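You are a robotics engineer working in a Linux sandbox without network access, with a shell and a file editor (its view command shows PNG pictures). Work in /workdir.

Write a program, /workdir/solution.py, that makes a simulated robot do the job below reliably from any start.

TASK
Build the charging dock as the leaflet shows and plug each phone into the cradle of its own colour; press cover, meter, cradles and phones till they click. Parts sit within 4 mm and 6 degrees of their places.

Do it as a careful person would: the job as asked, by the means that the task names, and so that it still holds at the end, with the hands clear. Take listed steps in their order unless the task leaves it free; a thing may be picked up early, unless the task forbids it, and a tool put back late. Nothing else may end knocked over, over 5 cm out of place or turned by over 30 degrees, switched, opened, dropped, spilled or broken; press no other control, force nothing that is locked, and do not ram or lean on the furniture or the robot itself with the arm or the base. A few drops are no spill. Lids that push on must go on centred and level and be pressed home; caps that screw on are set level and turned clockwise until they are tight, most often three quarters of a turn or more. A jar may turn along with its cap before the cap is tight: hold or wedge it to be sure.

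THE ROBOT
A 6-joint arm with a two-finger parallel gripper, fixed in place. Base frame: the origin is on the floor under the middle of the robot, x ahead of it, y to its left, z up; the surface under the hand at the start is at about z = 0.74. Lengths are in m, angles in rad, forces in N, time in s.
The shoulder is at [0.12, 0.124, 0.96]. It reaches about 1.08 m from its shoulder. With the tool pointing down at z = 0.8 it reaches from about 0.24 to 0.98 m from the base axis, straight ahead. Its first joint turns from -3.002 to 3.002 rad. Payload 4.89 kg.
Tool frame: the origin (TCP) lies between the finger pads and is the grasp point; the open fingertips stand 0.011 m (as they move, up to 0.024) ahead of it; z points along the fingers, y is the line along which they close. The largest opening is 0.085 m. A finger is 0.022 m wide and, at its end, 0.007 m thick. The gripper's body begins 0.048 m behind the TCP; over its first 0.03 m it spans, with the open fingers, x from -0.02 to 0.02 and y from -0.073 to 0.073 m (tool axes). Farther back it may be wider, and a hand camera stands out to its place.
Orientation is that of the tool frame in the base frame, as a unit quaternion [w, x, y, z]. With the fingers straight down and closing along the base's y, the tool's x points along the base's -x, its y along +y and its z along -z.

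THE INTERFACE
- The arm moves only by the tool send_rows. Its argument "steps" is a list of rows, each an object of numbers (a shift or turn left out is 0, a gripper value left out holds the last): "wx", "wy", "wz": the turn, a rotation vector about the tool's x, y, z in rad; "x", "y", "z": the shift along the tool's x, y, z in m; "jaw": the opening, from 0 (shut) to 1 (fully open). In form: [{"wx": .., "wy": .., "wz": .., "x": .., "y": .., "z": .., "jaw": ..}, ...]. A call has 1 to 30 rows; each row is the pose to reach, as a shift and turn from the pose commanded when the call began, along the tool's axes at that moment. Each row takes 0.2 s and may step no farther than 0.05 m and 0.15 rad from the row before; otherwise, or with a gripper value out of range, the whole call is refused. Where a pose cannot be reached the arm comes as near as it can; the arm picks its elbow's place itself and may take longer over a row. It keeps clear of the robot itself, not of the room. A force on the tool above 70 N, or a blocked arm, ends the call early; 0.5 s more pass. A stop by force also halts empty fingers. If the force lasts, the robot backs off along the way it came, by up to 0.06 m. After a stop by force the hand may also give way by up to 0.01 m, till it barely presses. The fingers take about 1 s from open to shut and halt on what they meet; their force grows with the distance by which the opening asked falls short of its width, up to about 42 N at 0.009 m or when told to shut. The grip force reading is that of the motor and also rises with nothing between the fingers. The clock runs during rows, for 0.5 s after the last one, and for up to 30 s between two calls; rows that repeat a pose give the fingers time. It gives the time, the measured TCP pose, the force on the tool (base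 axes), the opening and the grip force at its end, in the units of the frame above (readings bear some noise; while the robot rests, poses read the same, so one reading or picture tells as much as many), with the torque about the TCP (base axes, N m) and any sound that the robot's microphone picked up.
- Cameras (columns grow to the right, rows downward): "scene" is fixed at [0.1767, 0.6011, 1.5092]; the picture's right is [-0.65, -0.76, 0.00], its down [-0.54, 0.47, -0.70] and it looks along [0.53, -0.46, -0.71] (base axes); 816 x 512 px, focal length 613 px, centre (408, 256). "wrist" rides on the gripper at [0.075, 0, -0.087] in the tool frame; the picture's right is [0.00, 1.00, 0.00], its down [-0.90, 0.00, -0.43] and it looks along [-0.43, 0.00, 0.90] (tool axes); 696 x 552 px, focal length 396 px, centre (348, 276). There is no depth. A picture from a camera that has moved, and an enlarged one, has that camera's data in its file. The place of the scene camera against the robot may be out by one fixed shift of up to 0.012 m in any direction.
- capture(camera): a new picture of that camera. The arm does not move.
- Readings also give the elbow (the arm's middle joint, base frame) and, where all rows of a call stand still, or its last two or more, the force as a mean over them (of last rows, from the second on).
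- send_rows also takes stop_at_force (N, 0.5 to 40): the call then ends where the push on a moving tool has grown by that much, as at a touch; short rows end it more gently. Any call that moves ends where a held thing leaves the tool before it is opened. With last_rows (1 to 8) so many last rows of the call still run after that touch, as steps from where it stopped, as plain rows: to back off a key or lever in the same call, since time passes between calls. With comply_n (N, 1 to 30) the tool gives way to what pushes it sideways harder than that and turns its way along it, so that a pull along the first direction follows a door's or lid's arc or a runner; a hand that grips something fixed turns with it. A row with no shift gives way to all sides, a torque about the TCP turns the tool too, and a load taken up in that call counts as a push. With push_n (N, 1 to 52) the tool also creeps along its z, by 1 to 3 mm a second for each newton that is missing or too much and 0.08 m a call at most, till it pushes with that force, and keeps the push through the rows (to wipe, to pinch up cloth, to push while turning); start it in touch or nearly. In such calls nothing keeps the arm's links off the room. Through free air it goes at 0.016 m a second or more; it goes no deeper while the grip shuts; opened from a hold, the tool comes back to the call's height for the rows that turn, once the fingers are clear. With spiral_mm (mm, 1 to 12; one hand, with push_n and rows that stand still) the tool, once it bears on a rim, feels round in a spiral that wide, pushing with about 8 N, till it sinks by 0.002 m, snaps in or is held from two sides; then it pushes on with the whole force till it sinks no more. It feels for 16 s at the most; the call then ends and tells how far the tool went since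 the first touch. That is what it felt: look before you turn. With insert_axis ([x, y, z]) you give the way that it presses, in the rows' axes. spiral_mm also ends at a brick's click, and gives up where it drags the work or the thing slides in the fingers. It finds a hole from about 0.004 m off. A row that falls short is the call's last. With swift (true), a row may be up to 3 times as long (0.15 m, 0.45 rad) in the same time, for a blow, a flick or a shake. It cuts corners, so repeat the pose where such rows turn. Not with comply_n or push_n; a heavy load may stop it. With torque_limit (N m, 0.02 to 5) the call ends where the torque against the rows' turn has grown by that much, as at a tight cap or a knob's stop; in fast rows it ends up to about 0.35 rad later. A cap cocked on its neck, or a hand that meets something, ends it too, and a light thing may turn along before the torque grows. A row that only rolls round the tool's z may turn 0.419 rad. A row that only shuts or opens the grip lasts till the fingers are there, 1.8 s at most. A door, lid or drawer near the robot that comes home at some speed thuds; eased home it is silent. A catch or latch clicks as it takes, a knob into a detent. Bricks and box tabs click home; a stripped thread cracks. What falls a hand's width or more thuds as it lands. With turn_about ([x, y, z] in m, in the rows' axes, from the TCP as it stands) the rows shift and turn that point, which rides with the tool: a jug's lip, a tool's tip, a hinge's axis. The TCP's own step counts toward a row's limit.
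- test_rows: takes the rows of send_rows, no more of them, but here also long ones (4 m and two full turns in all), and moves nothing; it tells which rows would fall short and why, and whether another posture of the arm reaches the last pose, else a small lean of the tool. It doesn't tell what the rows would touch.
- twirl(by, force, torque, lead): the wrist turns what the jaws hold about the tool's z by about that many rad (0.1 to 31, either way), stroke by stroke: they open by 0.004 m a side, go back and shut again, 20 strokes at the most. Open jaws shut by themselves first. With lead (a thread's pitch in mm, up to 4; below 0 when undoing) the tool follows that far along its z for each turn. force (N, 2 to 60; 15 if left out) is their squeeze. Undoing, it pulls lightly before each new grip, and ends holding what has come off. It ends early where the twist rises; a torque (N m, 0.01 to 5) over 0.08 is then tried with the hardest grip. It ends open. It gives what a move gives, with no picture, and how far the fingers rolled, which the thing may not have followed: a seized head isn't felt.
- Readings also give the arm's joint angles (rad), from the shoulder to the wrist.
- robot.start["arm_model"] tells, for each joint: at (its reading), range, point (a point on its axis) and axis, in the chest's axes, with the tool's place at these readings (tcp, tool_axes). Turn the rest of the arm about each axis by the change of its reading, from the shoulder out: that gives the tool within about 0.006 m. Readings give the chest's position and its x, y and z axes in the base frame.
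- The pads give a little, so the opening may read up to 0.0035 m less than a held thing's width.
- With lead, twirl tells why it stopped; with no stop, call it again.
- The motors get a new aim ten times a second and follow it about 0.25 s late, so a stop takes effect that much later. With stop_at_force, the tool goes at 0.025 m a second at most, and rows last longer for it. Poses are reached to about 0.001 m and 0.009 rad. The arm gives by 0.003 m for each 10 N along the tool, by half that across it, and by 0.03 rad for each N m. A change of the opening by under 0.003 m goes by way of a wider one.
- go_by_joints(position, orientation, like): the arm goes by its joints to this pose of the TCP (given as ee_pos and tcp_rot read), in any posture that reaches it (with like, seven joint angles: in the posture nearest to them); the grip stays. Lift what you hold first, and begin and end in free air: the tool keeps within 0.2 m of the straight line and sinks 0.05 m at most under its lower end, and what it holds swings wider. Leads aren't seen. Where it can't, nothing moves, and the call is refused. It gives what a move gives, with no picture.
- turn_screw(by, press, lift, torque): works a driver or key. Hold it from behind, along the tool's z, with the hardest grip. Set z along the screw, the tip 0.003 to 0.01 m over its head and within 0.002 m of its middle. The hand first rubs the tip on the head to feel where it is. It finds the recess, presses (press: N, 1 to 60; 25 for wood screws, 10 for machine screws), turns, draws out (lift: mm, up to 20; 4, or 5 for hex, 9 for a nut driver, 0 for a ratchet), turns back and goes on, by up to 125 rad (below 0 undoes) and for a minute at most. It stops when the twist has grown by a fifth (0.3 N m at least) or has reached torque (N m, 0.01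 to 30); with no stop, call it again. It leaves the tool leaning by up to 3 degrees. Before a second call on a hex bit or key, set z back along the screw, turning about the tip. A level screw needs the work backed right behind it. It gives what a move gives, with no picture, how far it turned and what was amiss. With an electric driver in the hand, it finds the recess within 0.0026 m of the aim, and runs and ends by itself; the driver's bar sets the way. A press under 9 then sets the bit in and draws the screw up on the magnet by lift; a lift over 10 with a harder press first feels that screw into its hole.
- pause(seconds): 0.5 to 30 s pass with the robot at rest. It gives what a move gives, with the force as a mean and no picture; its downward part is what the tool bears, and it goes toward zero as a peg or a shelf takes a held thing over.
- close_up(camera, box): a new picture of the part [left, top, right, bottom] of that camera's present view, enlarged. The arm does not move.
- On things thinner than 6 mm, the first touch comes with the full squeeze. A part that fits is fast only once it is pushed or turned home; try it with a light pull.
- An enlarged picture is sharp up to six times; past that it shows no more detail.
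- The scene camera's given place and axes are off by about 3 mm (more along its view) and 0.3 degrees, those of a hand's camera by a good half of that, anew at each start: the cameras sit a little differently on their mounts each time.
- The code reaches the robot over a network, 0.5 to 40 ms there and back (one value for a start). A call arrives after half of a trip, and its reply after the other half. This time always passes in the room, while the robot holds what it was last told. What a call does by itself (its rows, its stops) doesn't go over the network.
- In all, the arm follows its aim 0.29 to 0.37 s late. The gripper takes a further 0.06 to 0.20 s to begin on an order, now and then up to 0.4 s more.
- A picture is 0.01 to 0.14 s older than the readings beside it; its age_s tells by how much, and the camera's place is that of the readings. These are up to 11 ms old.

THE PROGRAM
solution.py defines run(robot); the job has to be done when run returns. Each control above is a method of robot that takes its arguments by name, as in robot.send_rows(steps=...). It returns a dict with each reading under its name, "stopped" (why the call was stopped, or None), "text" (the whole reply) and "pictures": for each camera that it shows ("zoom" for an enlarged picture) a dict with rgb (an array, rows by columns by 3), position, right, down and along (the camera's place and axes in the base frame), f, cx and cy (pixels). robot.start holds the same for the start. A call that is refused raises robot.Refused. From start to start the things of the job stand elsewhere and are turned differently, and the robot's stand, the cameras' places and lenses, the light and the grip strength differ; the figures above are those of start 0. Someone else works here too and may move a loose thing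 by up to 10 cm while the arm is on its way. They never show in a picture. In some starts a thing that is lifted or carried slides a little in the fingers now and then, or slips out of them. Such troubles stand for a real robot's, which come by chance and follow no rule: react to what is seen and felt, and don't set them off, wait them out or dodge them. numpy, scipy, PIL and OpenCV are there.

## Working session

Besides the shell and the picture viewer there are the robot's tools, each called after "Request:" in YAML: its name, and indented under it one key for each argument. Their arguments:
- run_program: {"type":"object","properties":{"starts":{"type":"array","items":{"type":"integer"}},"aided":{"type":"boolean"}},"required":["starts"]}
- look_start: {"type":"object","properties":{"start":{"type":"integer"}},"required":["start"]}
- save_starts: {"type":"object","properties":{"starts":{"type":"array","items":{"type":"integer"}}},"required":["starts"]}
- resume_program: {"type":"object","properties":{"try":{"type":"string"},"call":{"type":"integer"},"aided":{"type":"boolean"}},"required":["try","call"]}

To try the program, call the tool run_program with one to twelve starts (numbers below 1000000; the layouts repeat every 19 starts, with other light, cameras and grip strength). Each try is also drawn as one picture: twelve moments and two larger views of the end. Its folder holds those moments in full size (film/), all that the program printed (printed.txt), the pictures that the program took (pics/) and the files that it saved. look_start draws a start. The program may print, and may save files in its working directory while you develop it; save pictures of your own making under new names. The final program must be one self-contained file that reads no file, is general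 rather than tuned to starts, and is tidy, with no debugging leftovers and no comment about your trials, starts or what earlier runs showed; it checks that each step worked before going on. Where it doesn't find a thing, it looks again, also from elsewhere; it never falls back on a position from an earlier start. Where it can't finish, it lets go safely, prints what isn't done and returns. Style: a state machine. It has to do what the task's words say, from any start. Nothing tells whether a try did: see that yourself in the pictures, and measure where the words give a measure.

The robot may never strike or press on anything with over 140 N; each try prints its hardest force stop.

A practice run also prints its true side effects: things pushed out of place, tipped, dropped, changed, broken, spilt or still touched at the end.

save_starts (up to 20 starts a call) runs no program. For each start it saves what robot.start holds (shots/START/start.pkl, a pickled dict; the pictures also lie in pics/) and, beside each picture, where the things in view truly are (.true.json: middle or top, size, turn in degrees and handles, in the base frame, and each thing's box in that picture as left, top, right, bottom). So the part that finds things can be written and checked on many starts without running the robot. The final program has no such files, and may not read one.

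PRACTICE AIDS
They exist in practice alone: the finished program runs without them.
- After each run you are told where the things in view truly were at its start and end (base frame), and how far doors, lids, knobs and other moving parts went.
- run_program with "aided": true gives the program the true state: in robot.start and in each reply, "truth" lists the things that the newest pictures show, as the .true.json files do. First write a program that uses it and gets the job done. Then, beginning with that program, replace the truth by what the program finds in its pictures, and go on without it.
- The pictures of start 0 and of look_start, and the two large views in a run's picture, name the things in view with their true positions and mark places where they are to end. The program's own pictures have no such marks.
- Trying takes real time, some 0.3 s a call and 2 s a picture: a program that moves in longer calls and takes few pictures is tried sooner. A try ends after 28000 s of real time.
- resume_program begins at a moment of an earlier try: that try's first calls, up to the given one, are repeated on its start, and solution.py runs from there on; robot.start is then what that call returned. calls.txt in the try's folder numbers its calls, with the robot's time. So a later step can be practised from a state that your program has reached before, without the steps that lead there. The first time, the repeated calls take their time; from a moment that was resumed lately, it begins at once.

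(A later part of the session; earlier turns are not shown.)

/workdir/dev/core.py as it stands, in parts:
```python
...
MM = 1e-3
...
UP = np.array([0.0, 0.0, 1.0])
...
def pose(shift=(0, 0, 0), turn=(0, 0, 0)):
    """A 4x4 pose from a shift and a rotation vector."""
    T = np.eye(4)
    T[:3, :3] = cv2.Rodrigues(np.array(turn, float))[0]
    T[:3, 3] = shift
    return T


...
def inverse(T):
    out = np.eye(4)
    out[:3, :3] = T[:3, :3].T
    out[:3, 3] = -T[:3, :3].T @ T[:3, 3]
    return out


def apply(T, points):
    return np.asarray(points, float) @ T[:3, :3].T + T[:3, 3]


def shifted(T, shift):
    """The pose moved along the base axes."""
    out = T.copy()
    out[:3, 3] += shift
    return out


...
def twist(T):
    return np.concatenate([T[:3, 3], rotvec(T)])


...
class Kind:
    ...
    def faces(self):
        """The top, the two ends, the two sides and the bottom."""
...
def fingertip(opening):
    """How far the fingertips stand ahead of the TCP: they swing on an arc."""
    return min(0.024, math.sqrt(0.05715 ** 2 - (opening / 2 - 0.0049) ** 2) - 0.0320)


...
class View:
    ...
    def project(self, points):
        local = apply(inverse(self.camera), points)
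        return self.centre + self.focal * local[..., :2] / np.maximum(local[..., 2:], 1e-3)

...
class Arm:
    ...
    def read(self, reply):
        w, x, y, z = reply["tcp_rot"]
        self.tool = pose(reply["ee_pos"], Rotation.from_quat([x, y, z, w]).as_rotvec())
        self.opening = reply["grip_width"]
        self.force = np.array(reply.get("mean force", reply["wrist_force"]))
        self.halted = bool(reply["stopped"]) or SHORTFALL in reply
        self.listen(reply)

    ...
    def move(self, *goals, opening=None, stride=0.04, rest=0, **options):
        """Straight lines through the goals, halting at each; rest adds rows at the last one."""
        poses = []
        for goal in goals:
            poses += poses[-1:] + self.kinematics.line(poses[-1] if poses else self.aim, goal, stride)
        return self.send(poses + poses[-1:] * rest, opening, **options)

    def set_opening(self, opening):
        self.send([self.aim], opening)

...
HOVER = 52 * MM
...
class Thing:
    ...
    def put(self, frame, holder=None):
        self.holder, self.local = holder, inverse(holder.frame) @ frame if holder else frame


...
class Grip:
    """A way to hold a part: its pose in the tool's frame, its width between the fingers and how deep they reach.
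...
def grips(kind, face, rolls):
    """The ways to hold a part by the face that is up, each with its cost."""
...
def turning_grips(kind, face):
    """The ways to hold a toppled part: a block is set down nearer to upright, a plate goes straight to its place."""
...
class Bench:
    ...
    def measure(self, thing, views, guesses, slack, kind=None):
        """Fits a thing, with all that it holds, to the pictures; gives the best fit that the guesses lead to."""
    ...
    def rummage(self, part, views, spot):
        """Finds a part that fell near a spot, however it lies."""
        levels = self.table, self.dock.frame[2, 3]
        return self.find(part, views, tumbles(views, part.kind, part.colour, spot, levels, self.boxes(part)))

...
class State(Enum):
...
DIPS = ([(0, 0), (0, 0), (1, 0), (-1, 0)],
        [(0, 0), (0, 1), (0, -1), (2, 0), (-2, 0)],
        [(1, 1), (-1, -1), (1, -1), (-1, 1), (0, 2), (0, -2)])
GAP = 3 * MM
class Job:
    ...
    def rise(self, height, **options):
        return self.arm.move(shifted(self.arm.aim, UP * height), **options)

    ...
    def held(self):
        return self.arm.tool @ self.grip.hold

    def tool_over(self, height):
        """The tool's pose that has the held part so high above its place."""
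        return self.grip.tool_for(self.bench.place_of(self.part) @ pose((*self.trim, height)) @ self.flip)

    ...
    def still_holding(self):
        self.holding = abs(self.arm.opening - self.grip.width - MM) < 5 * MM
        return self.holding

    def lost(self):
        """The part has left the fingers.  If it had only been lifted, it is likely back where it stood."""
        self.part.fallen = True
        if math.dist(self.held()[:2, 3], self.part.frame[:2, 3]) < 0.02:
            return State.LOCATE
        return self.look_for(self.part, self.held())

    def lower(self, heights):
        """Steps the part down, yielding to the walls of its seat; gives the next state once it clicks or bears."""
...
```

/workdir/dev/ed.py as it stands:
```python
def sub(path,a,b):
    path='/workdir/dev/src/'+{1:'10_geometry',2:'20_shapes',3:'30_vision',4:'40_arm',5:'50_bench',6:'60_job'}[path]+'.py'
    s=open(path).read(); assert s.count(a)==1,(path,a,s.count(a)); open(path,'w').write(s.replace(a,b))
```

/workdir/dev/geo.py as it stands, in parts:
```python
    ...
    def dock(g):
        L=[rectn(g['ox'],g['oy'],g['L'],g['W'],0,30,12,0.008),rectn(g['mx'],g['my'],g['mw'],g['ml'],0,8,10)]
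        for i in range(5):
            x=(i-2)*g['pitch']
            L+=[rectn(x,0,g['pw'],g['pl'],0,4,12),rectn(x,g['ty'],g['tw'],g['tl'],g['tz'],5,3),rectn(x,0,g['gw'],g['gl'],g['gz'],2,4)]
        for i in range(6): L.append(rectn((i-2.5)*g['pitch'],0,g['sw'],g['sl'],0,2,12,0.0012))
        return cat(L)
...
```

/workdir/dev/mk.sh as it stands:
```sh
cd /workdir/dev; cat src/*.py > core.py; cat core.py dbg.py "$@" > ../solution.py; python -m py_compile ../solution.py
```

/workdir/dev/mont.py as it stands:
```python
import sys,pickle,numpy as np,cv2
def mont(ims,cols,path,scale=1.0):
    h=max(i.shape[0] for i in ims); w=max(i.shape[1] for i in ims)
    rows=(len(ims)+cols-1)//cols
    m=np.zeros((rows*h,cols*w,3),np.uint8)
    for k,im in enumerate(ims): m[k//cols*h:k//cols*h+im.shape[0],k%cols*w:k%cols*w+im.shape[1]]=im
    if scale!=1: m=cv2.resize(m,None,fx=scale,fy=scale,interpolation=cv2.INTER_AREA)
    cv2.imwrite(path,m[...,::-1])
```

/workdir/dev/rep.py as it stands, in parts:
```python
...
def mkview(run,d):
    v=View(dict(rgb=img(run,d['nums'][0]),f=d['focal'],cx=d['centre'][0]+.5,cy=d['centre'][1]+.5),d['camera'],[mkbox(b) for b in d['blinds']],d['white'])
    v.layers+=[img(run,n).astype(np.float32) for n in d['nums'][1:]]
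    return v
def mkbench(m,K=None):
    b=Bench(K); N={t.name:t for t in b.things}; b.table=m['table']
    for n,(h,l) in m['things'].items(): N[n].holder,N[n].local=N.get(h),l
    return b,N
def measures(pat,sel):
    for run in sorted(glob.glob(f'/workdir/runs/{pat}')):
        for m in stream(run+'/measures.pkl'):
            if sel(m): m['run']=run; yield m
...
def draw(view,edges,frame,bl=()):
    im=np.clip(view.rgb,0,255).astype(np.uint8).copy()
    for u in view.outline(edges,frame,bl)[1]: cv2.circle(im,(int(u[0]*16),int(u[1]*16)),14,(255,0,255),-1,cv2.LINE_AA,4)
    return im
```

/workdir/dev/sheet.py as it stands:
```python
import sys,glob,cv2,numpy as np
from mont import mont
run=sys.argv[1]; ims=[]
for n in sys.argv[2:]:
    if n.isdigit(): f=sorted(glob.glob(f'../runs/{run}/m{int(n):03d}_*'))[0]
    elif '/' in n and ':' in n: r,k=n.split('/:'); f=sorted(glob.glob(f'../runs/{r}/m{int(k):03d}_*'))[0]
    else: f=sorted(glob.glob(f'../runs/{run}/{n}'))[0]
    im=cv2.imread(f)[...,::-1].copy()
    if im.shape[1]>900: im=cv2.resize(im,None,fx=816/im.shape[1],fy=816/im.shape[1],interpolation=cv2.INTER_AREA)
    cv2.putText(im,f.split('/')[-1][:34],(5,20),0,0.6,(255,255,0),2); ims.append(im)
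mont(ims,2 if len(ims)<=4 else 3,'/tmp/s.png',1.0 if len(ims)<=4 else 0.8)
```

View /tmp/s.png

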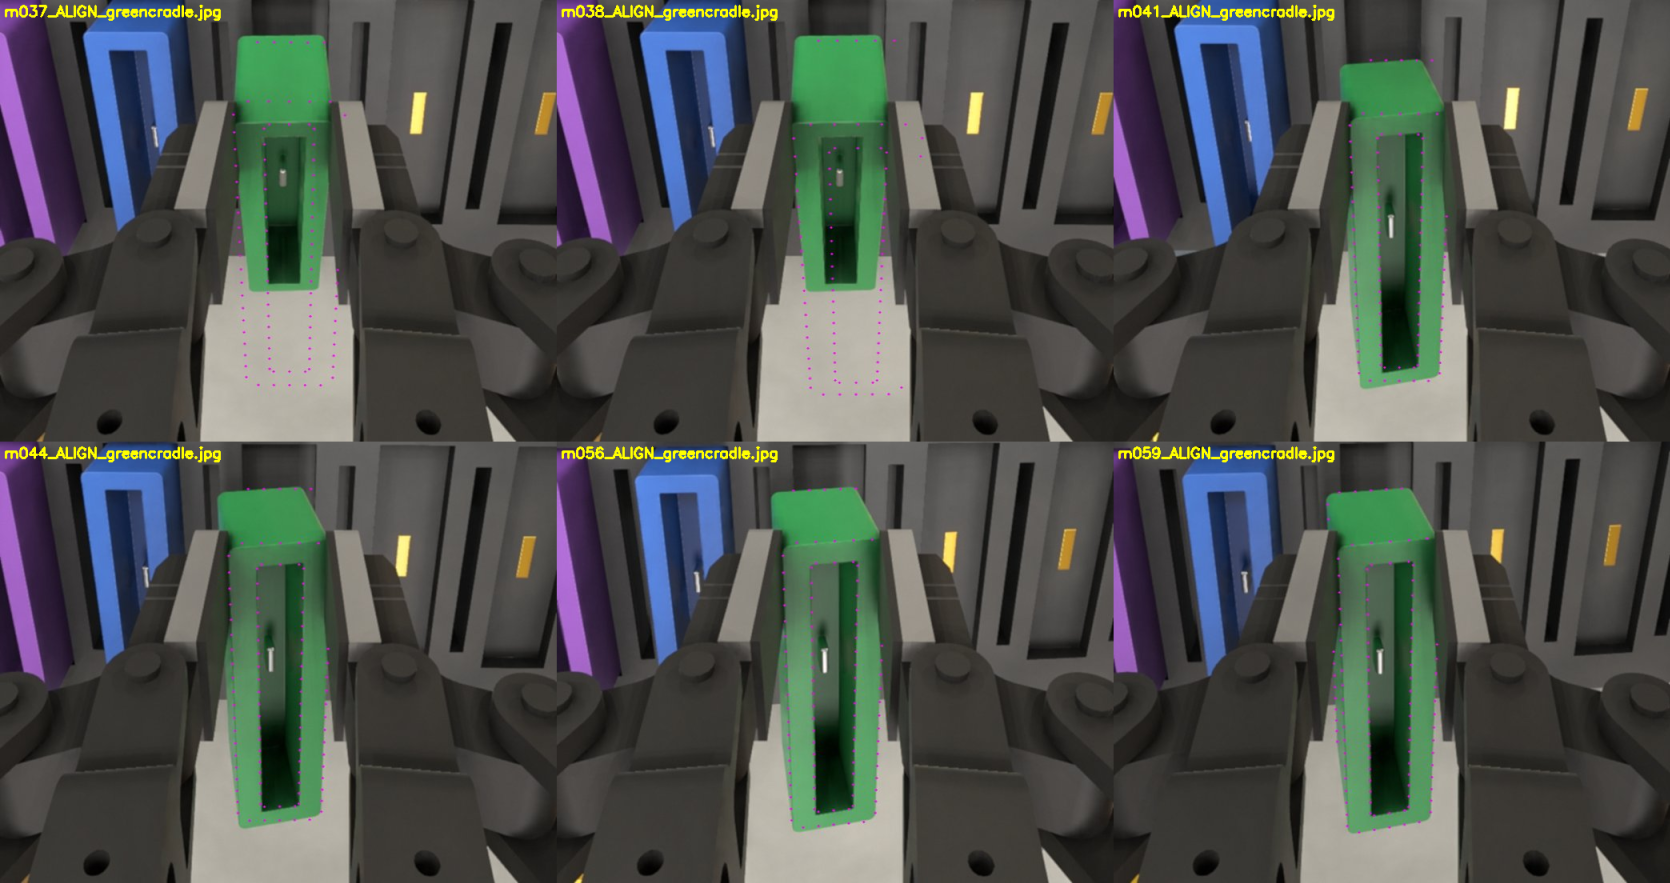

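```bash
cd /workdir/dev; export OMP_NUM_THREADS=1; cat > t_slide.py <<'EOF'
import glob,re,sys,collections
import numpy as np
N=collections.Counter(); sup=collections.defaultdict(list)
for f in sorted(glob.glob('../runs/02[2-6]_*/log.txt')+glob.glob('../runs/03[2-9]_*/log.txt')+glob.glob('../runs/0[4-9]*/log.txt')):
    L=open(f).read().split('\n'); first=False
    for i,l in enumerate(L):
        if '] GRASP' in l: first=True
        if '] ALIGN' in l and first:
            fs=[]
            for k in L[i+1:i+6]:
                if k.startswith('['): break
                m=re.match(r'\s+fit (m\d+) d= (.*?) \[(.*)\] merit ([\d.]+) sup ([\d.]+)',k)
                if m and m[2]!='dock': fs.append((float(m[4]),float(m[5]),m[1],m[2],np.array(m[3].split(),float)))
            if not fs: continue
            first=False
            me,s,n,name,d=max(fs,key=lambda x:x[0]); kind=re.sub(r' \d','',name).split()[-1]; N[kind]+=1; sup[kind].append(s)
            if np.linalg.norm(d[:3])>4.5 or np.linalg.norm(d[3:])>90 or s<0.6: print(f[8:-8],n,name,d,me,s)
print(N)
for k,v in sup.items(): print(k,np.percentile(v,[0,1,5,50]).round(2))
EOF
python t_slide.py; echo; grep -h -B3 "held thing left" ../runs/02[2-6]_*/log.txt ../runs/03[2-4]_*/log.txt | grep -o "\] [A-Z]* *$\|stopped in row [0-9]*: the held" | paste -sd' ' | cut -c1-1500
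```

```text
022_start48 m003 power module [ 1.4 -0.7 -5.4 13.4  0.1  0.8] 0.78 0.82
022_start59 m057 divider 2 [ 0.6 -1.2 -4.9 -5.7 12.4 -6.5] 0.91 0.93
022_start59 m076 divider 5 [ 0.5  0.7 -6.7  4.6  0.4  3.7] 0.76 0.77
022_start61 m012 cover [ 0.4 -0.4 -5.6  5.4  2.3  6.2] 0.68 0.9
022_start63 m116 yellow phone [ 0.6 -1.8 -7.1  3.1 -1.  -1.6] 0.7 0.81
022_start64 m063 divider 3 [-0.4 -0.1 -6.   1.2 -4.7 -4.8] 0.87 0.88
022_start64 m075 divider 5 [ -0.3   0.6  -6.    0.3 -10.5   0.7] 0.94 0.96
022_start64 m108 green phone [ 1.7  0.6 -7.3 -3.2  2.3 -5.9] 0.84 0.98
022_start64 m115 yellow phone [ 1.9  0.4 -9.4  0.4 16.8 -6.9] 0.8 0.93
023_start65 m059 divider 2 [ 0.2  0.6 -5.8  1.9 -3.9  1.3] 0.86 0.88
023_start69 m034 green cradle [ -0.2   0.1  -6.3 -11.    1.9  -1.2] 0.85 0.93
023_start69 m080 divider 5 [ 0.4 -1.1 -6.9 -0.4 -2.4 -4.1] 0.84 0.86
023_start70 m084 divider 6 [-0.1 -4.1 -3.   1.8 -9.4 -4.9] 0.88 0.9
024_start75 m027 blue cradle [ 0.7  0.3 -4.8 -9.9 -3.5 -2.4] 0.85 0.93
024_start75 m110 green phone [ 0.1  0.8 -6.2  7.4 -2.7 -3.7] 0.65 0.93
024_start79 m065 divider 3 [-0.  -1.3 -6.6 -2.3 -2.6  8.3] 0.97 0.98
024_start79 m072 divider 4 [-0.3 -0.7 -6.5  1.2 -5.4 -0.9] 0.91 0.92
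024_start80 m052 divider 1 [ -0.   -0.7  -4.7   2.8 -22.3  -4. ] 0.88 0.9
024_start80 m097 blue phone [ 1.2 -0.4 -5.1 -0.2 10.3 -0.5] 0.84 0.98
025_start76 m087 red phone [ 1.1 -5.3  0.9 37.  14.9  1.5] 0.69 0.98
025_start80 m064 blue phone [ 1.2  2.3 -7.5 -5.6  7.4  2.6] 0.83 1.0
025_start80 m089 red phone [ 0.6 -0.6 -4.6 -1.6  7.2  0.3] 0.81 0.98
025_start85 m053 purple phone [ 1.5 -1.4 -5.3  2.  11.  -0.1] 0.86 1.0
026_start94 m055 divider 1 [ 0.2  0.2 -5.8  0.6 -1.6  4.1] 0.77 0.78
026_start94 m112 blue phone [ 0.5 -0.4 -6.8 -0.2  3.6  4.6] 0.81 0.98
026_start94 m128 green phone [ 1.   0.8 -4.6 -4.3 12.3  4.2] 0.64 0.91
032_start100 m066 divider 3 [ 0.4 -0.7 -7.9  1.3 11.5 -1.3] 0.91 0.93
032_start101 m051 red cradle [ -2.7   2.9  -2.1 -69.6 -69.9   1.1] 0.8 0.95
032_start95 m099 blue phone [ 2.1 -0.6 -4.5  3.6 28.1 -4.1] 0.71 0.82
032_start99 m065 divider 3 [ 0.1 -0.9 -4.9 -0.2  9.6 -1.6] 0.88 0.9
032_start99 m114 yellow phone [ 1.9  0.8 -4.7 -3.  13.4  5.2] 0.8 0.93
033_start113 m012 cover [-0.5  0.4 -4.7  4.6 -3.   2.3] 0.73 0.91
033_start113 m073 divider 4 [ 0.1 -0.2 -7.4 -0.9 -2.5  1.3] 0.92 0.93
033_start113 m085 divider 6 [ -0.6  -1.   -6.1  -5.4 -12.    1.1] 0.85 0.86
033_start97 m010 cover [-0.3  0.  -6.3 16.2  2.1  1.3] 0.76 0.94
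033_start97 m018 meter [ -0.4   1.1   0.5 107.6 -92.2   1.6] 0.93 0.96
033_start97 m037 green cradle [  1.1   1.1  -1.7 -12.6  -0.5  -4. ] 0.07 0.13
033_start97 m105 divider 5 [ 0.1 -0.8 -5.5 -6.2 -2.3 -5.5] 0.92 0.94
033_start97 m118 purple phone [ 1.4  1.2 -6.1  4.9 20.3  4.3] 0.7 0.85
034_start111 m079 divider 5 [  0.1  -1.9  -4.6 -11.9 -20.    8.2] 0.9 0.92
Counter({'divider': 329, 'cradle': 308, 'phone': 300, 'module': 64, 'cover': 64, 'meter': 62})
module [0.72 0.76 0.8  0.88]
cover [0.78 0.8  0.83 0.9 ]
meter [0.6  0.63 0.66 0.79]
cradle [0.13 0.82 0.88 0.94]
divider [0.74 0.77 0.85 0.92]
phone [0.63 0.79 0.82 0.95]

] GRASP  stopped in row 4: the held stopped in row 4: the held ] GRASP  stopped in row 4: the held stopped in row 4: the held ] GRASP  ] CARRY  stopped in row 7: the held stopped in row 7: the held ] GRASP  stopped in row 4: the held stopped in row 4: the held ] GRASP  stopped in row 4: the held stopped in row 4: the held ] GRASP  ] CARRY  stopped in row 7: the held stopped in row 7: the held ] GRASP  stopped in row 4: the held stopped in row 4: the held ] GRASP  stopped in row 4: the held stopped in row 4: the held ] GRASP  ] CARRY  stopped in row 10: the held stopped in row 10: the held ] GRASP  ] CARRY  stopped in row 10: the held stopped in row 10: the held ] GRASP  ] CARRY  stopped in row 13: the held stopped in row 13: the held ] GRASP  stopped in row 4: the held stopped in row 4: the held ] GRASP  stopped in row 4: the held stopped in row 4: the held ] GRASP  ] CARRY  stopped in row 3: the held stopped in row 3: the held ] GRASP  ] CARRY  stopped in row 12: the held stopped in row 12: the held ] GRASP  ] CARRY  stopped in row 15: the held stopped in row 15: the held ]  ] GRASP  stopped in row 4: the held stopped in row 4: the held ]  ] GRASP  stopped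 in row 4: the held stopped in row 4: the held ] GRASP  ] CARRY  stopped in row 8: the held stopped in row 8: the held ]  ] GRASP  stopped in row 4: the held stopped in row 4: the held ]  ] GRASP  stopped in row 4: the held stopped in row 4: the held
```

```bash
cd /workdir/dev; p(){ awk "/LOCATE $2/{f=1} /LOCATE $3/{f=0} f" ../runs/$1/log.txt | cut -c1-140; echo; }; p 033_start97 'divider 3' 'divider 4' | head -32; p 033_start112 'red phone' 'XX' | head -22; p 033_start112 'blue phone' 'green phone' | sed -n '/INSERT/,$p' | head -52
```

```text
[373 t=498] LOCATE divider 3
  fit m088 d= divider 3 [ 2.3 0.6 1. -2. 35.1 2.6] merit 0.98 sup 1.00 seen 0.47
  grip w 70 yaw 35 roll 0.00 pitch 0.03 at [506.2 -29. 827.7] up [ -2.8 0.1 100. ] 
[375 t=501] GRASP 
  grip 70.0 F 41.5 [-0.2 -0.1 0.3]
[379 t=507] CARRY 
[380 t=510] ALIGN 
  fit m089 d= dock [ 0.2 -0.2 0.2 -0.4 -0. -0.4] merit 0.79 sup 0.92 seen 0.27
  fit m090 d= divider 3 [ 0.3 -0.5 -0.8 4.8 9.7 0.9] merit 0.93 sup 0.95 seen 0.61
  fit m091 d= divider 3 [ 0.3 -0.7 -0.8 7.9 9.6 3.9] merit 0.94 sup 0.96 seen 0.61
[385 t=512] AIM 
  cmd [-0. 0. 17.] is [-0.2 -1.3 18. ] [-1 -3 2] F [-0. 1.2 1. ]
  cmd [ 0.1 0.9 17. ] is [-0. 0.1 17.8] [-1 -3 2] F [ 0.3 -0.2 -0.1]
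[387 t=515] INSERT 
  cmd [ 0.1 0.9 10.5] is [-0.3 -0. 10.4] [ 0 -1 2] F [-0. 0.2 -0.4]
  cmd [0.1 0.9 6.5] is [-0.1 0.2 7.5] [ 0 -1 2] F [ 0.1 -0. -0.5]
  cmd [0.1 0.9 2.5] is [ 0. -0.1 5.9] [ 3 -3 4] F [-0.9 -1.6 7.1]
[390 t=519] PRESS 
  cmd [0.1 0.7 1. ] is [-0. 0.3 5.5] [ 1 -5 2] F [-0.1 -3.5 10.4]
  cmd [ 0.1 0.1 -0.5] is [0.1 0.5 5.3] [10 -1 6] F [-1.6 -2.8 13. ]
  cmd [-0.2 -0.4 -2. ] is [0.3 0.5 5.2] [11 -5 6] F [-2.1 -0.3 18.4]
[393 t=522] ALIGN 
  fit m092 d= dock [-0.1 0.1 0.2 -0.4 -0.1 0.1] merit 0.75 sup 0.88 seen 0.27
  fit m093 d= divider 3 [-0.1 0.2 -4.9 -3.4 1.8 -4.6] merit 0.94 sup 0.96 seen 0.61
  fit m094 d= divider 3 [-0.1 0.2 -4.9 -4.2 2.1 -5.7] merit 0.94 sup 0.96 seen 0.61
[398 t=525] AIM 
  cmd [-0. 0. 17.] is [ 0.1 1.3 17.3] [-4 -1 -3] F [ 0.4 0.2 -0.4]
  cmd [-0.1 -0.9 17. ] is [ 0.6 -1.1 17.1] [-4 -1 -3] F [-0.2 -0.4 -0.1]
  cmd [-0.5 -0.1 17. ] is [-0.3 -0.2 15.8] [-4 -1 -3] F [-0.4 -0.2 -0.6]
[401 t=529] INSERT 
  cmd [-0.3 0. 10.5] is [ 0.4 0.4 10.1] [-3 3 -1] F [-1.2 0. 0.2]
  cmd [-0.4 0. 6.5] is [0. 0.2 6.2] [-3 1 -3] F [-0.2 -0.3 0.1]
[486 t=709] LOCATE red phone
  fit m126 d= red phone [ 0.1 -0.5 -0.1 1.5 -1.4 -0.5] merit 0.63 sup 0.73 seen 0.46
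  grip w 72 yaw -1 roll 0.00 pitch 0.00 at [632.4 496. 896. ] up [ 0.4 -0.5 100. ] 
[488 t=713] GRASP 
  grip 72.0 F 24.8 [-0.1 -0.3 0.3]
[492 t=720] CARRY 
[493 t=724] ALIGN 
  fit m127 d= dock [ 0. 0.2 -0.1 -0.1 -0. -0.9] merit 0.33 sup 0.58 seen 0.20
[495 t=725] SEARCH 
  search dock False 
[499 t=730] CARRY 
[500 t=735] ALIGN 
  fit m128 d= dock [ 0.2 -0.2 -0.1 -0.4 -0.2 3.3] merit 0.49 sup 0.56 seen 0.19
  fit m129 d= red phone [ 0.5 -1.5 2.9 6.2 5.4 7.5] merit 0.72 sup 0.84 seen 0.61
  fit m130 d= red phone [ 0.8 -1.5 1. 6.5 11.5 3.1] merit 0.55 sup 0.95 seen 0.61
[505 t=737] AIM 
  cmd [-0. -0. 23.] is [ 0.2 -1.3 25.7] [ 1 -1 -2] F [-0.6 -0.1 -1.7]
  cmd [-0.2 0.9 23. ] is [-0.3 -0.3 25.2] [ 1 -1 -2] F [-0.4 -0. -1.7]
[507 t=740] INSERT 
  cmd [ 0. 1.2 16.5] is [ 0.6 1.2 18.8] [ 1 1 -2] F [-0.3 0.2 -1.6]
  cmd [ 0. 1.2 12.5] is [ 0.3 1.1 15.4] [1 3 0] F [-1.2 0. -1. ]
  cmd [-0.3 1.2 8.5] is [-0.3 0.5 10.3] [ 1 -1 -2] F [ 0. 0.2 -1.9]
[392 t=584] INSERT 
  cmd [-0.2 -0.1 16.5] is [ 0.7 0.1 17.8] [ 1 -2 -4] F [-0.6 0. -1.2]
  cmd [-0.2 -0.1 12.5] is [ 0.3 0.1 13.6] [ 1 -2 -4] F [-0.8 0. -1.8]
  cmd [-0.3 -0.1 8.5] is [ 0.5 0.2 10.2] [ 1 -2 -4] F [-0.4 -0. -1.8]
  cmd [-0.3 -0.1 4.5] is [ 0.6 -0.9 6.5] [ 1 -2 -4] F [-0.5 0.2 -1.7]
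[398 t=592] CHECK 
  fit m103 d= dock [ 0. 0.1 0. 0. 0.4 -0.7] merit 0.69 sup 0.81 seen 0.20
  fit m104 d= blue phone [ -9. -1.6 -0.8 2.6 -75.5 4.3] merit 0.74 sup 0.86 seen 0.46
[399 t=592] PUSH 
  at [456.5 64. 993.6] [ 0.1 0.1 -0.1]
  at [452.1 63.7 942.6] [ 0.1 -0.4 -0.2]
  at [452.2 63.6 939.7] [ 0. -0.4 -0.2]
  at [451.6 64.6 937.5] [-0.5 0.3 -0.3]
  at [452.2 63.8 936.7] [-0.2 0.1 0. ]
  at [451.8 64.1 936.1] [0.2 0.2 0.6]
  at [451.8 63.9 934.8] [ 0. -0.3 0.3]
  at [451.5 62.6 933.9] [ 0.5 -0.3 0.8]
  at [451.1 63.5 932.8] [0.3 0.3 0.1]
  at [451.9 64. 932. ] [-0.8 -0.1 0. ]
  at [451. 63.6 931.6] [0.3 1.2 0.2]
  at [455.1 64.9 997.5] [ 0.3 -0.5 -0.7]
[411 t=606] CHECK 
  fit m105 d= dock [ 0. -0.1 -0.1 0.2 0.3 0.9] merit 0.73 sup 0.87 seen 0.20
  fit m106 d= blue phone [ 9.4 -1.7 -0.2 -1.4 68.5 9. ] merit 0.54 sup 0.76 seen 0.42
[413 t=608] PUSH 
  at [411.7 68.2 994.6] [-0.1 -0.5 -0.4]
  at [416.6 67.5 942.7] [0.5 0. 0.7]
  at [417. 66.5 939.7] [-0.3 -0.8 -0.2]
  at [417.1 66.6 937.4] [-0.2 -0.4 0. ]
  at [417.1 66.5 937. ] [-0.3 0.1 1.6]
  at [416.2 66.2 936.9] [-0.4 -0.4 2. ]
  >> 420 ['heard: snap']
  at [416.5 65.9 936. ] [1.8 0.1 3.6]
  at [413.1 67.3 995.4] [-0.2 0.3 0.2]
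[421 t=619] CHECK 
  fit m107 d= dock [-0.1 0.1 0.1 0.2 0.4 -0.3] merit 0.47 sup 0.83 seen 0.18
  fit m108 d= blue phone [-0.5 -0.1 0.3 0.5 -2.8 4.7] merit 0.83 sup 0.97 seen 0.45
```

```bash
cd /workdir/dev; export OMP_NUM_THREADS=1; python sheet.py 033_start112 127 128 107 126; grep -h "d= dock" ../runs/02[46]_*/log.txt ../runs/03[2-4]_*/log.txt | sed 's/.*merit//' | awk '{print $1,$3,$5}' | sort -n | awk 'NR<=25{printf "%s | ",$0} END{print NR}'
```

```text
0.28 0.63 0.11 | 0.31 0.68 0.19 | 0.31 0.70 0.15 | 0.33 0.58 0.20 | 0.35 0.64 0.14 | 0.35 0.75 0.17 | 0.37 0.81 0.18 | 0.38 0.82 0.33 | 0.39 0.88 0.05 | 0.40 0.88 0.20 | 0.41 0.75 0.21 | 0.42 0.51 0.06 | 0.42 0.52 0.04 | 0.42 0.91 0.16 | 0.45 0.54 0.17 | 0.47 0.55 0.10 | 0.47 0.56 0.14 | 0.47 0.83 0.18 | 0.48 0.56 0.12 | 0.48 0.58 0.18 | 0.48 0.70 0.21 | 0.49 0.56 0.19 | 0.49 0.57 0.10 | 0.49 0.59 0.20 | 0.49 0.80 0.31 | 1517
```

View /tmp/s.png

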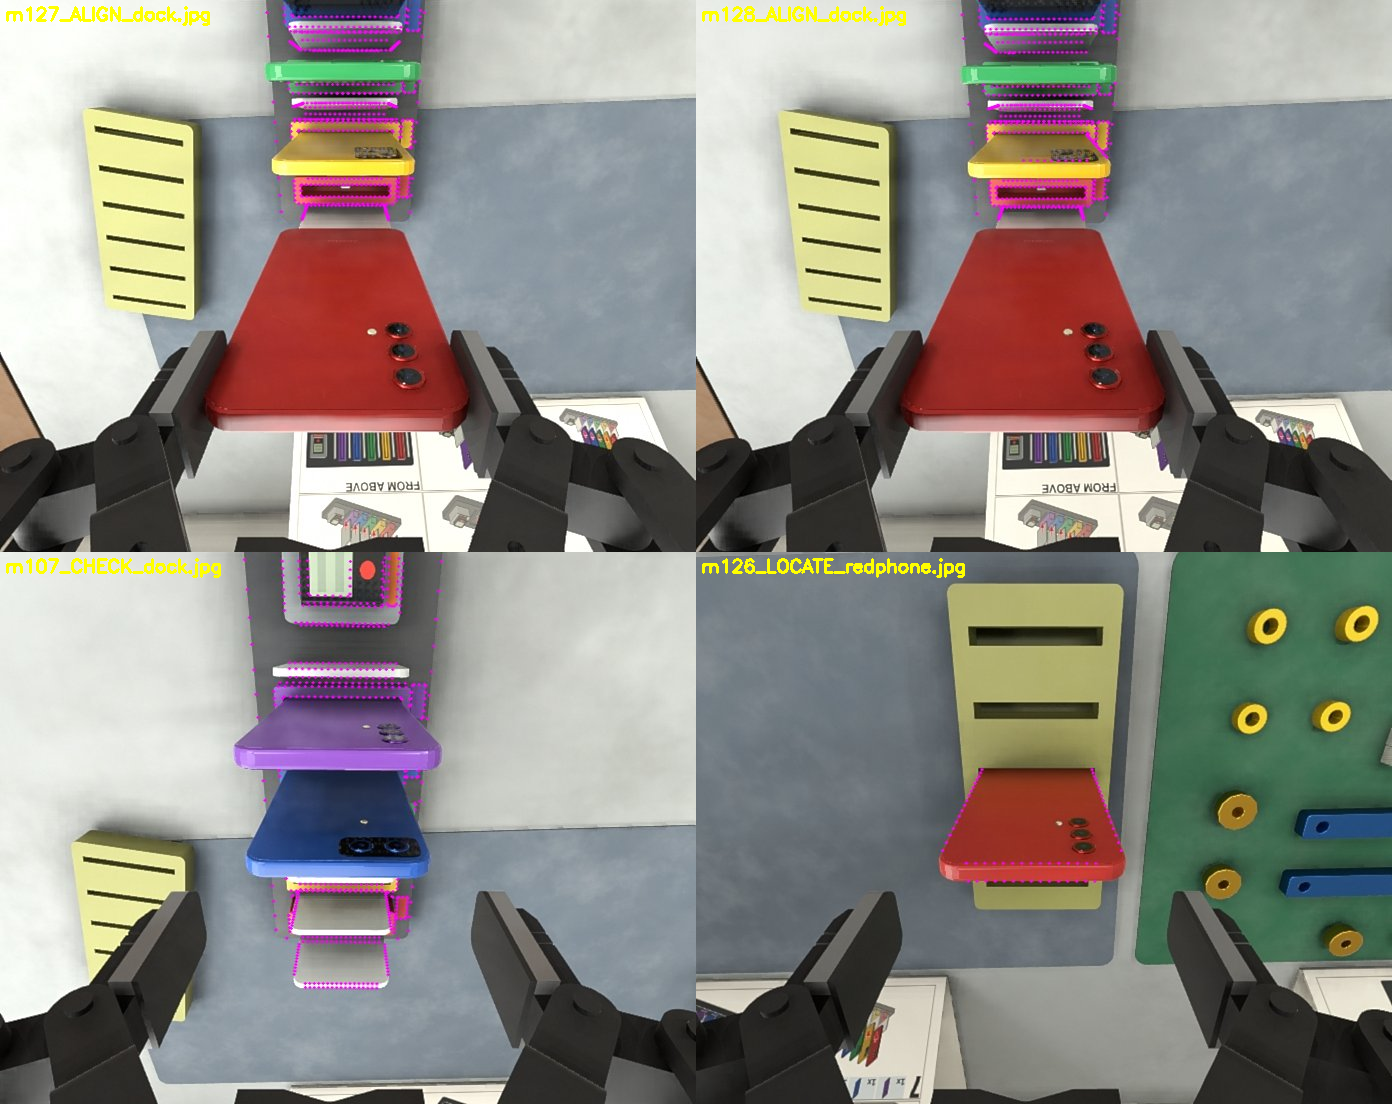

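```bash
cd /workdir/dev; export OMP_NUM_THREADS=1; rm -rf src_v7; cp -r src src_v7; cat > e_tmp.py <<'EOF'
from ed import sub
sub(2,'tone="pale", grip_depth=13 * MM, sink=10 * MM','tone="pale", grip_depth=16 * MM, sink=10 * MM')
sub(2,'grip_depth=18 * MM, sink=18 * MM','grip_depth=21 * MM, sink=18 * MM')
sub(2,'grip_depth=6.5 * MM, sink=7.5 * MM','grip_depth=10 * MM, sink=7.5 * MM')
sub(2,'grip_depth=15 * MM, sink=6 * MM','grip_depth=19.5 * MM, sink=6 * MM')
sub(5,'''def grips(kind, face, rolls):
    """The ways to hold a part by the face that is up, each with its cost."""
    toppled = face is not kind.faces[0]
    depth = 0.7 * min(face.size[2], kind.height, 26 * MM) if toppled else kind.grip_depth
    if face.size[2] < 0.01:
        depth = face.size[2] - 0.3 * MM
''','''def grips(kind, face, depth, rolls):
    """The ways to hold a part by the face that is up, each with its cost."""
    toppled = face is not kind.faces[0]
''')
sub(5,'''    for cost, grip in grips(kind, face, [0]):
''','''    depth = face.size[2] - 0.3 * MM if face.size[2] < 0.01 else 0.7 * min(face.size[2], kind.height, 26 * MM)
    for cost, grip in grips(kind, face, depth, [0]):
''')
sub(5,'''        face, rolls = part.upper_face, [0] if part.holder else np.arange(-3, 4) * 0.13
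        ways = grips(part.kind, face, rolls) if face is part.kind.faces[0] else turning_grips(part.kind, face)
''','''        kind, face = part.kind, part.upper_face
        depth = min(kind.grip_depth, kind.height - kind.sink - 2 * MM) if part.holder else kind.grip_depth
        rolls = [0] if part.holder else np.arange(-3, 4) * 0.13
        ways = grips(kind, face, depth, rolls) if face is kind.faces[0] else turning_grips(kind, face)
''')
sub(5,"shifted(put, UP * (part.kind.sink + part.kind.hover))","shifted(put, UP * (kind.sink + kind.hover))")
sub(5,'''    def fit_mount(self''','''    def measure_held(self, part, grip, tool, view):
        """Fits a part in the hand.  It may have slid along the fingers and tipped about their ends."""
        closing, tips = np.abs(grip.hold[1, :3]), pose((0, 0, fingertip(grip.width)))
        slack = np.concatenate([0.003 - 0.002 * closing, 0.015 + 0.045 * closing])
        fits = [self.measure(part, [view], [tool @ grip.hold], slack * wider) for wider in (1, 3)]
        if max(fit.support for fit in fits) < 0.65:
            slips = [tool @ tips @ pose(turn=(0, tilt, 0)) @ pose((0, 0, slide)) @ inverse(tips) @ grip.hold
                     for tilt in np.arange(-3, 4) * 0.2 for slide in np.array([0, 0.4, 0.8]) * grip.depth]
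            fits.append(self.measure(part, [view], slips, slack * 2))
        return max(fits, key=lambda fit: fit.merit)

    def fit_mount(self''')
sub(6,'''        if fit.merit > 0.45:
            dock.put(fit.frame)
        return fit.merit > 0.45
''','''        if fit.merit > 0.45:
            dock.put(fit.frame)
        return fit.merit > 0.25 and fit.support > 0.5
''')
sub(6,'''        if arm.move(shifted(tool, -UP * 2 * MM * min(self.empty_grasps, 3)), stop_at_force=7):
            arm.set_opening(0)
            self.empty_grasps = self.empty_grasps + 1 if arm.opening < 2 * MM else 0
            if self.still_holding():
                self.grip.hold = inverse(arm.tool) @ part.frame
                self.trim, self.sought = np.zeros(2), None
                self.visits[State.AIM] = self.visits[State.PUSH] = 0
                self.rise(HOVER, stride=0.015)
                if not self.still_holding():
                    return self.lost()
                return State.PARK if self.grip.askew else State.CARRY
            arm.set_opening(self.grip.opening)
        arm.move(shifted(tool, UP * HOVER))
        return State.LOCATE if self.visits[State.GRASP] % 3 else State.SURVEY
''','''        if arm.move(shifted(tool, -UP * 2 * MM * min(self.empty_grasps, 3)), stop_at_force=7):
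            arm.set_opening(0)
        self.empty_grasps = self.empty_grasps + 1 if arm.opening < 2 * MM else 0
        if not self.still_holding():
            arm.set_opening(self.grip.opening)
            arm.move(shifted(tool, UP * HOVER))
            return State.LOCATE if self.visits[State.GRASP] % 3 else State.SURVEY
        self.grip.hold = inverse(arm.tool) @ part.frame
        self.trim, self.sought, self.rounds, self.visits[State.PUSH] = np.zeros(2), None, list(DIPS), 0
        self.rise(HOVER, stride=0.015)
        if not self.still_holding():
            return self.lost()
        return State.PARK if self.grip.askew else State.CARRY
''')
sub(6,'''        closing = np.abs(self.grip.hold[1, :3])
        slack = np.concatenate([0.003 - 0.002 * closing, 0.015 + 0.045 * closing])
        fit = max((self.bench.measure(part, [view], [self.held()], slack * wider) for wider in (1, 3)),
                  key=lambda fit: fit.merit)
        if fit.support > 0.4:
            self.grip.hold = inverse(arm.tool) @ fit.frame
        group = self.visits[State.AIM] // 4
        if group >= len(DIPS):
            return State.PARK
        self.dips = list(DIPS[group])
        return State.AIM
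''','''        fit = self.bench.measure_held(part, self.grip, arm.tool, view)
        slip = twist(inverse(self.held()) @ fit.frame) * (fit.support > 0.4)
        self.grip.hold = self.grip.hold @ pose(slip[:3], slip[3:])
        if -slip[2] > 0.55 * part.kind.grip_depth or np.linalg.norm(slip[3:]) > 0.2 or not self.rounds:
            part.fallen = True
            return State.PARK
        self.dips = list(self.rounds.pop(0))
        return State.AIM
''')
sub(6,'''            arm.move(self.tool_over(kind.sink + GAP), stride=0.02, rest=2)
''','''            arm.move(self.tool_over(kind.sink + GAP), stride=0.02, rest=2)
            if arm.force[2] > 4:
                return State.ALIGN
''')
sub(6,'''        then = State.RELEASE if self.part.base.kind.clicks and not self.visits[State.RELEASE] else State.PRESS
        return self.lower(np.arange(self.part.kind.sink - 3.5 * MM, 2 * MM, -4 * MM)) or then
''','''        kind = self.part.kind
        fingers_fit = self.grip.depth < kind.height - kind.sink
        gripped = fingers_fit and (self.visits[State.RELEASE] or not self.part.base.kind.clicks)
        return self.lower(np.arange(kind.sink - 3.5 * MM, 2 * MM, -4 * MM)) or (State.PRESS if gripped else State.RELEASE)
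''')
sub(6,"self.doubts, self.views, self.dips = [], [], []","self.doubts, self.views, self.rounds, self.dips = [], [], [], []")
sub(6,"# Where a part's foot is dipped toward its seat, in steps of its play; it is measured anew before each group.","# Where a part's foot is dipped toward its seat, in steps of its play; it is measured anew before each round.")
sub(6,"        [(1, 1), (-1, -1), (1, -1), (-1, 1), (0, 2), (0, -2)])","        [(0, 0), (1, 1), (-1, -1), (1, -1), (-1, 1), (0, 2), (0, -2)])")
sub(6,'''        if thing.fallen and views and bench.rummage(thing, views, spot):
            return State.CHOOSE
''','''        if thing.fallen and views and bench.rummage(thing, views, spot):
            return State.CHOOSE
        if thing is self.part and not (thing.fallen or thing.holder):
            thing.fallen = True
            return State.SEARCH
''')
EOF
python e_tmp.py; sh mk.sh; awk 'length>120{print FILENAME":"FNR": "length}' src/*.py; cat > t_held.py <<'EOF'
from rep import *
import sys,time
for m in measures('033_start97',lambda m:m['name'][:4] in('m037','m040','m043')):
    b,N=mkbench(m); p=N[m['thing']]; v=mkview(m['run'],m['views'][0]); t=time.time()
    g=Grip(inverse(m['tool'])@m['guess'],0.022,0.015,False)
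    f=b.measure_held(p,g,m['tool'],v); print(m['name'],twist(inverse(m['guess'])@f.frame)*1000,f.support,f.merit,time.time()-t)
    if m['name'][:4]=='m037': cv2.imwrite('/tmp/s.png',draw(v,p.kind.edges,f.frame)[...,::-1])
EOF
python t_held.py
```

```text
src/60_job.py:362: 122
m037_ALIGN_greencradle [ -0.9   1.5 -33.2 555.3   7.9 -22.4] 0.36197787523269653 0.2701033150970542 2.255218744277954
m040_ALIGN_greencradle [  0.2  -7.6 -10.  -42.7   8.4  -9.6] 0.6877486109733582 0.6316935955649351 0.2797210216522217
m043_ALIGN_greencradle [ 0.1 -0.5 -0.6 -4.9  1.8  1. ] 0.6736842393875122 0.5699661199454699 0.2893390655517578
```

View /tmp/s.png

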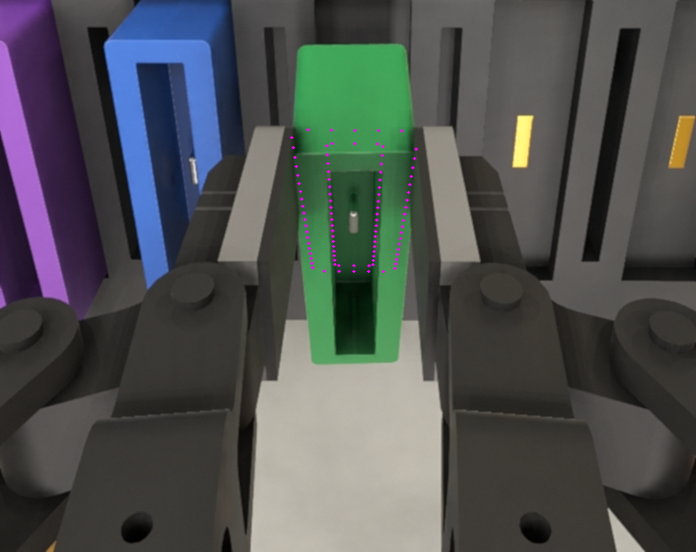

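```bash
cd /workdir/dev; export OMP_NUM_THREADS=1; cat > t_tmp.py <<'EOF'
from rep import *
for m in measures('033_start97',lambda m:m['name'][:4] in('m037',)):
    b,N=mkbench(m); p=N[m['thing']]; v=mkview(m['run'],m['views'][0]); tool=m['tool']
    hold=inverse(tool)@m['guess']; tips=pose((0,0,fingertip(0.022))); print(twist(hold)*1000, fingertip(.022))
    closing=np.abs(hold[1,:3]); slack=np.concatenate([0.003-0.002*closing,0.015+0.045*closing]); R=[]
    for tilt in np.arange(-4,5)*0.2:
      for sl in (0,0.008,0.016):
        for side in (-0.012,0,0.012):
            g=tool@tips@pose(turn=(0,tilt,0))@pose((side,0,sl))@inverse(tips)@hold
            f=b.measure(p,[v],[g],slack*2); R.append((f.merit,f.support,tilt,sl,side,f.frame))
    R.sort(key=lambda r:-r[0])
    for r in R[:6]:
        D=inverse(tips)@inverse(tool)@r[5]@inverse(hold)@tips
        print(np.round(r[:5],3).tolist(),twist(D)*1000,'tip in part',apply(inverse(r[5])@tool@tips,(0,0,0))*1000)
    cv2.imwrite('/tmp/s.png',draw(v,p.kind.edges,R[0][5])[...,::-1])
EOF
python t_tmp.py
```

```text
[ -25.5    0.2    7.9 2220.3 2217.6   -6.6] 0.024
[0.413, 0.451, 0.8, 0.008, -0.012] [ -2.5  -0.3  19.2  11.1 656.4  23.3] tip in part [-0.2 39.2 -2.4]
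[0.398, 0.434, 0.6, 0.016, -0.012] [ -3.6  -0.3  20.    9.5 626.4  21.4] tip in part [-0.2 40.2 -2. ]
[0.383, 0.454, 0.8, 0.016, -0.012] [ -1.7  -0.2  19.6  10.1 625.6  26.6] tip in part [-0.4 38.4 -1.3]
[0.374, 0.489, 0.8, 0.0, -0.012] [  2.6  -0.3  17.3  20.6 611.3  21.1] tip in part [-0.3 33.3 -0.5]
[0.356, 0.466, 0.8, 0.016, 0.0] [  2.9  -0.2  16.6  15.7 603.9  21.9] tip in part [-0.3 32.6 -0.8]
[0.344, 0.467, 0.8, 0.008, 0.0] [  5.7  -0.1  15.2  15.7 585.   21.8] tip in part [-0.3 29.1 -0.3]
```

View /tmp/s.png

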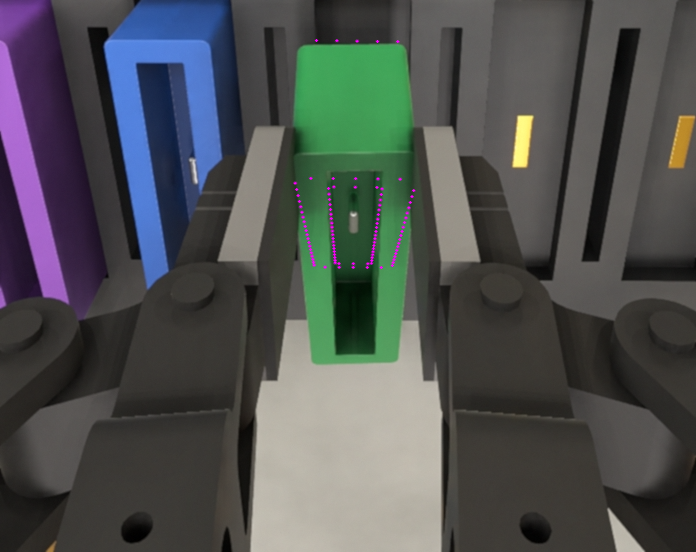

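```bash
cd /workdir/dev; export OMP_NUM_THREADS=1; cat > t_tmp.py <<'EOF'
from rep import *
from scipy.optimize import least_squares
for m in measures('033_start97',lambda m:m['name'][:4] in('m037',)):
    b,N=mkbench(m); p=N[m['thing']]; v=mkview(m['run'],m['views'][0]); tool=m['tool']
    hold=inverse(tool)@m['guess']; tips=pose((0,0,fingertip(0.022)))
    P=np.array([(0,42,0),(0,-42,0),(0,42,-28)])*MM
    print(v.project(apply(m['guess'],P)))
    px=np.array([(354,153),(354,362),(353,45)])
    def F(x): return tool@tips@pose(turn=(0,x[0],0))@pose((x[1],x[3],x[2]))@inverse(tips)@hold
    r=least_squares(lambda x:(v.project(apply(F(x),P))-px).ravel(),[0,0,0,0]); print(r.x*1000,r.cost)
    closing=np.abs(hold[1,:3]); slack=np.concatenate([0.003-0.002*closing,0.015+0.045*closing])
    for w in (0.3,1,2):
        f=b.measure(p,[v],[F(r.x)],slack*w); print(f.support,f.merit,twist(inverse(F(r.x))@f.frame)*1000)
    cv2.imwrite('/tmp/s.png',np.hstack([draw(v,p.kind.edges,F(r.x)),v.layers[1].astype(np.uint8)])[...,::-1])
EOF
python t_tmp.py
```

```text
[[352.3 140.6]
 [356.6 490.2]
 [356.1  61.3]]
[309.3  -8.8  13.9  -0.5] 8.926795557465228
0.12565697729587555 0.10627446693198978 [ 0.1 -0.2  0.1  3.3  0.  -0.4]
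0.23851288855075836 0.23606199666360753 [  0.5   0.2  -2.6 -25.6   0.4   4.2]
0.24205470085144043 0.20462810597925934 [ 0.7 -4.  -2.7 -2.6  4.2  5.7]
```

View /tmp/s.png

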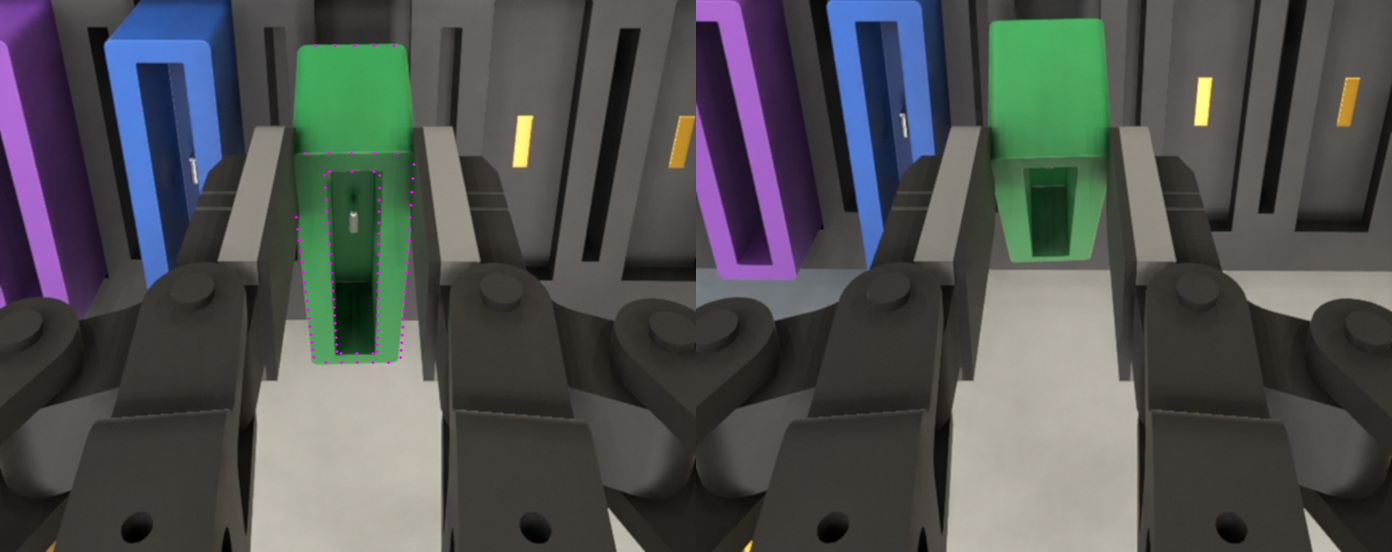

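```bash
cd /workdir/dev; export OMP_NUM_THREADS=1; cat > e_tmp.py <<'EOF'
from ed import sub
sub(5,'''        if max(fit.support for fit in fits) < 0.65:
''','''        if max(fit.support for fit in fits) < 0.55:
            del view.layers[1:]
''')
sub(5,"for tilt in np.arange(-3, 4) * 0.2 for slide","for tilt in np.arange(-4, 5) * 0.2 for slide")
sub(6,'''        return self.lower(np.arange(kind.sink - 3.5 * MM, 2 * MM, -4 * MM)) or (State.PRESS if gripped else State.RELEASE)
''','''        heights = np.arange(kind.sink - 3.5 * MM, 2 * MM, -4 * MM)
        return self.lower(heights) or (State.PRESS if gripped else State.RELEASE)
''')
EOF
python e_tmp.py; sh mk.sh; python t_held.py; sed -n '/def align/,/def press/p' src/60_job.py
```

```text
m037_ALIGN_greencradle [ -0.6  -6.8 -23.  313.8  25.4  -9.1] 0.9504950642585754 0.8043853211462272 2.4289939403533936
m040_ALIGN_greencradle [  0.2  -7.6 -10.  -42.7   8.4  -9.6] 0.6877486109733582 0.6316935955649351 0.25048017501831055
m043_ALIGN_greencradle [ 0.1 -0.5 -0.6 -4.9  1.8  1. ] 0.6736842393875122 0.5699661199454699 0.22570228576660156
    def align(self):
        """Measures where the dock stands now and how the part sits in the fingers."""
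        arm, part = self.arm, self.part
        arm.move(self.tool_over(part.kind.sink + part.kind.hover), stride=0.015)
        if not self.confirm_dock(self.picture()) and self.sought is not self.bench.dock:
            return self.look_for(self.bench.dock)
        window = arm.window(part.kind.box(self.held(), 0.012).surface(1))
        upper = arm.look(window)
        arm.move(self.tool_over(part.kind.sink + part.kind.hover - 20 * MM))
        if not self.still_holding():
            return self.lost()
        view = arm.look(window)
        view.layers.append(upper.rgb)
        fit = self.bench.measure_held(part, self.grip, arm.tool, view)
        slip = twist(inverse(self.held()) @ fit.frame) * (fit.support > 0.4)
        self.grip.hold = self.grip.hold @ pose(slip[:3], slip[3:])
        if -slip[2] > 0.55 * part.kind.grip_depth or np.linalg.norm(slip[3:]) > 0.2 or not self.rounds:
            part.fallen = True
            return State.PARK
        self.dips = list(self.rounds.pop(0))
        return State.AIM

    def aim(self):
        """Lines the part's foot up just above its seat."""
        arm, kind = self.arm, self.part.kind
        if not self.dips:
            return State.ALIGN
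        wanted = self.trim = kind.play * np.array(self.dips.pop(0))
        for _ in range(3):
            arm.move(self.tool_over(kind.sink + GAP), stride=0.02, rest=2)
            if arm.force[2] > 4:
                return State.ALIGN
            miss = self.foot()[:2] - wanted
            self.trim = self.trim - 0.7 * miss
            if np.linalg.norm(miss) < MM:
                break
        self.weight = arm.force[2]
        return State.INSERT if self.still_holding() else self.lost()

    def insert(self):
        """Feels the part into its seat, till just short of the floor.

        A latch jerks its part straight; against the grip that can unlatch the part underneath, so there it is let go.
        """
        kind = self.part.kind
        fingers_fit = self.grip.depth < kind.height - kind.sink
        gripped = fingers_fit and (self.visits[State.RELEASE] or not self.part.base.kind.clicks)
        heights = np.arange(kind.sink - 3.5 * MM, 2 * MM, -4 * MM)
        return self.lower(heights) or (State.PRESS if gripped else State.RELEASE)

    def press(self):
```

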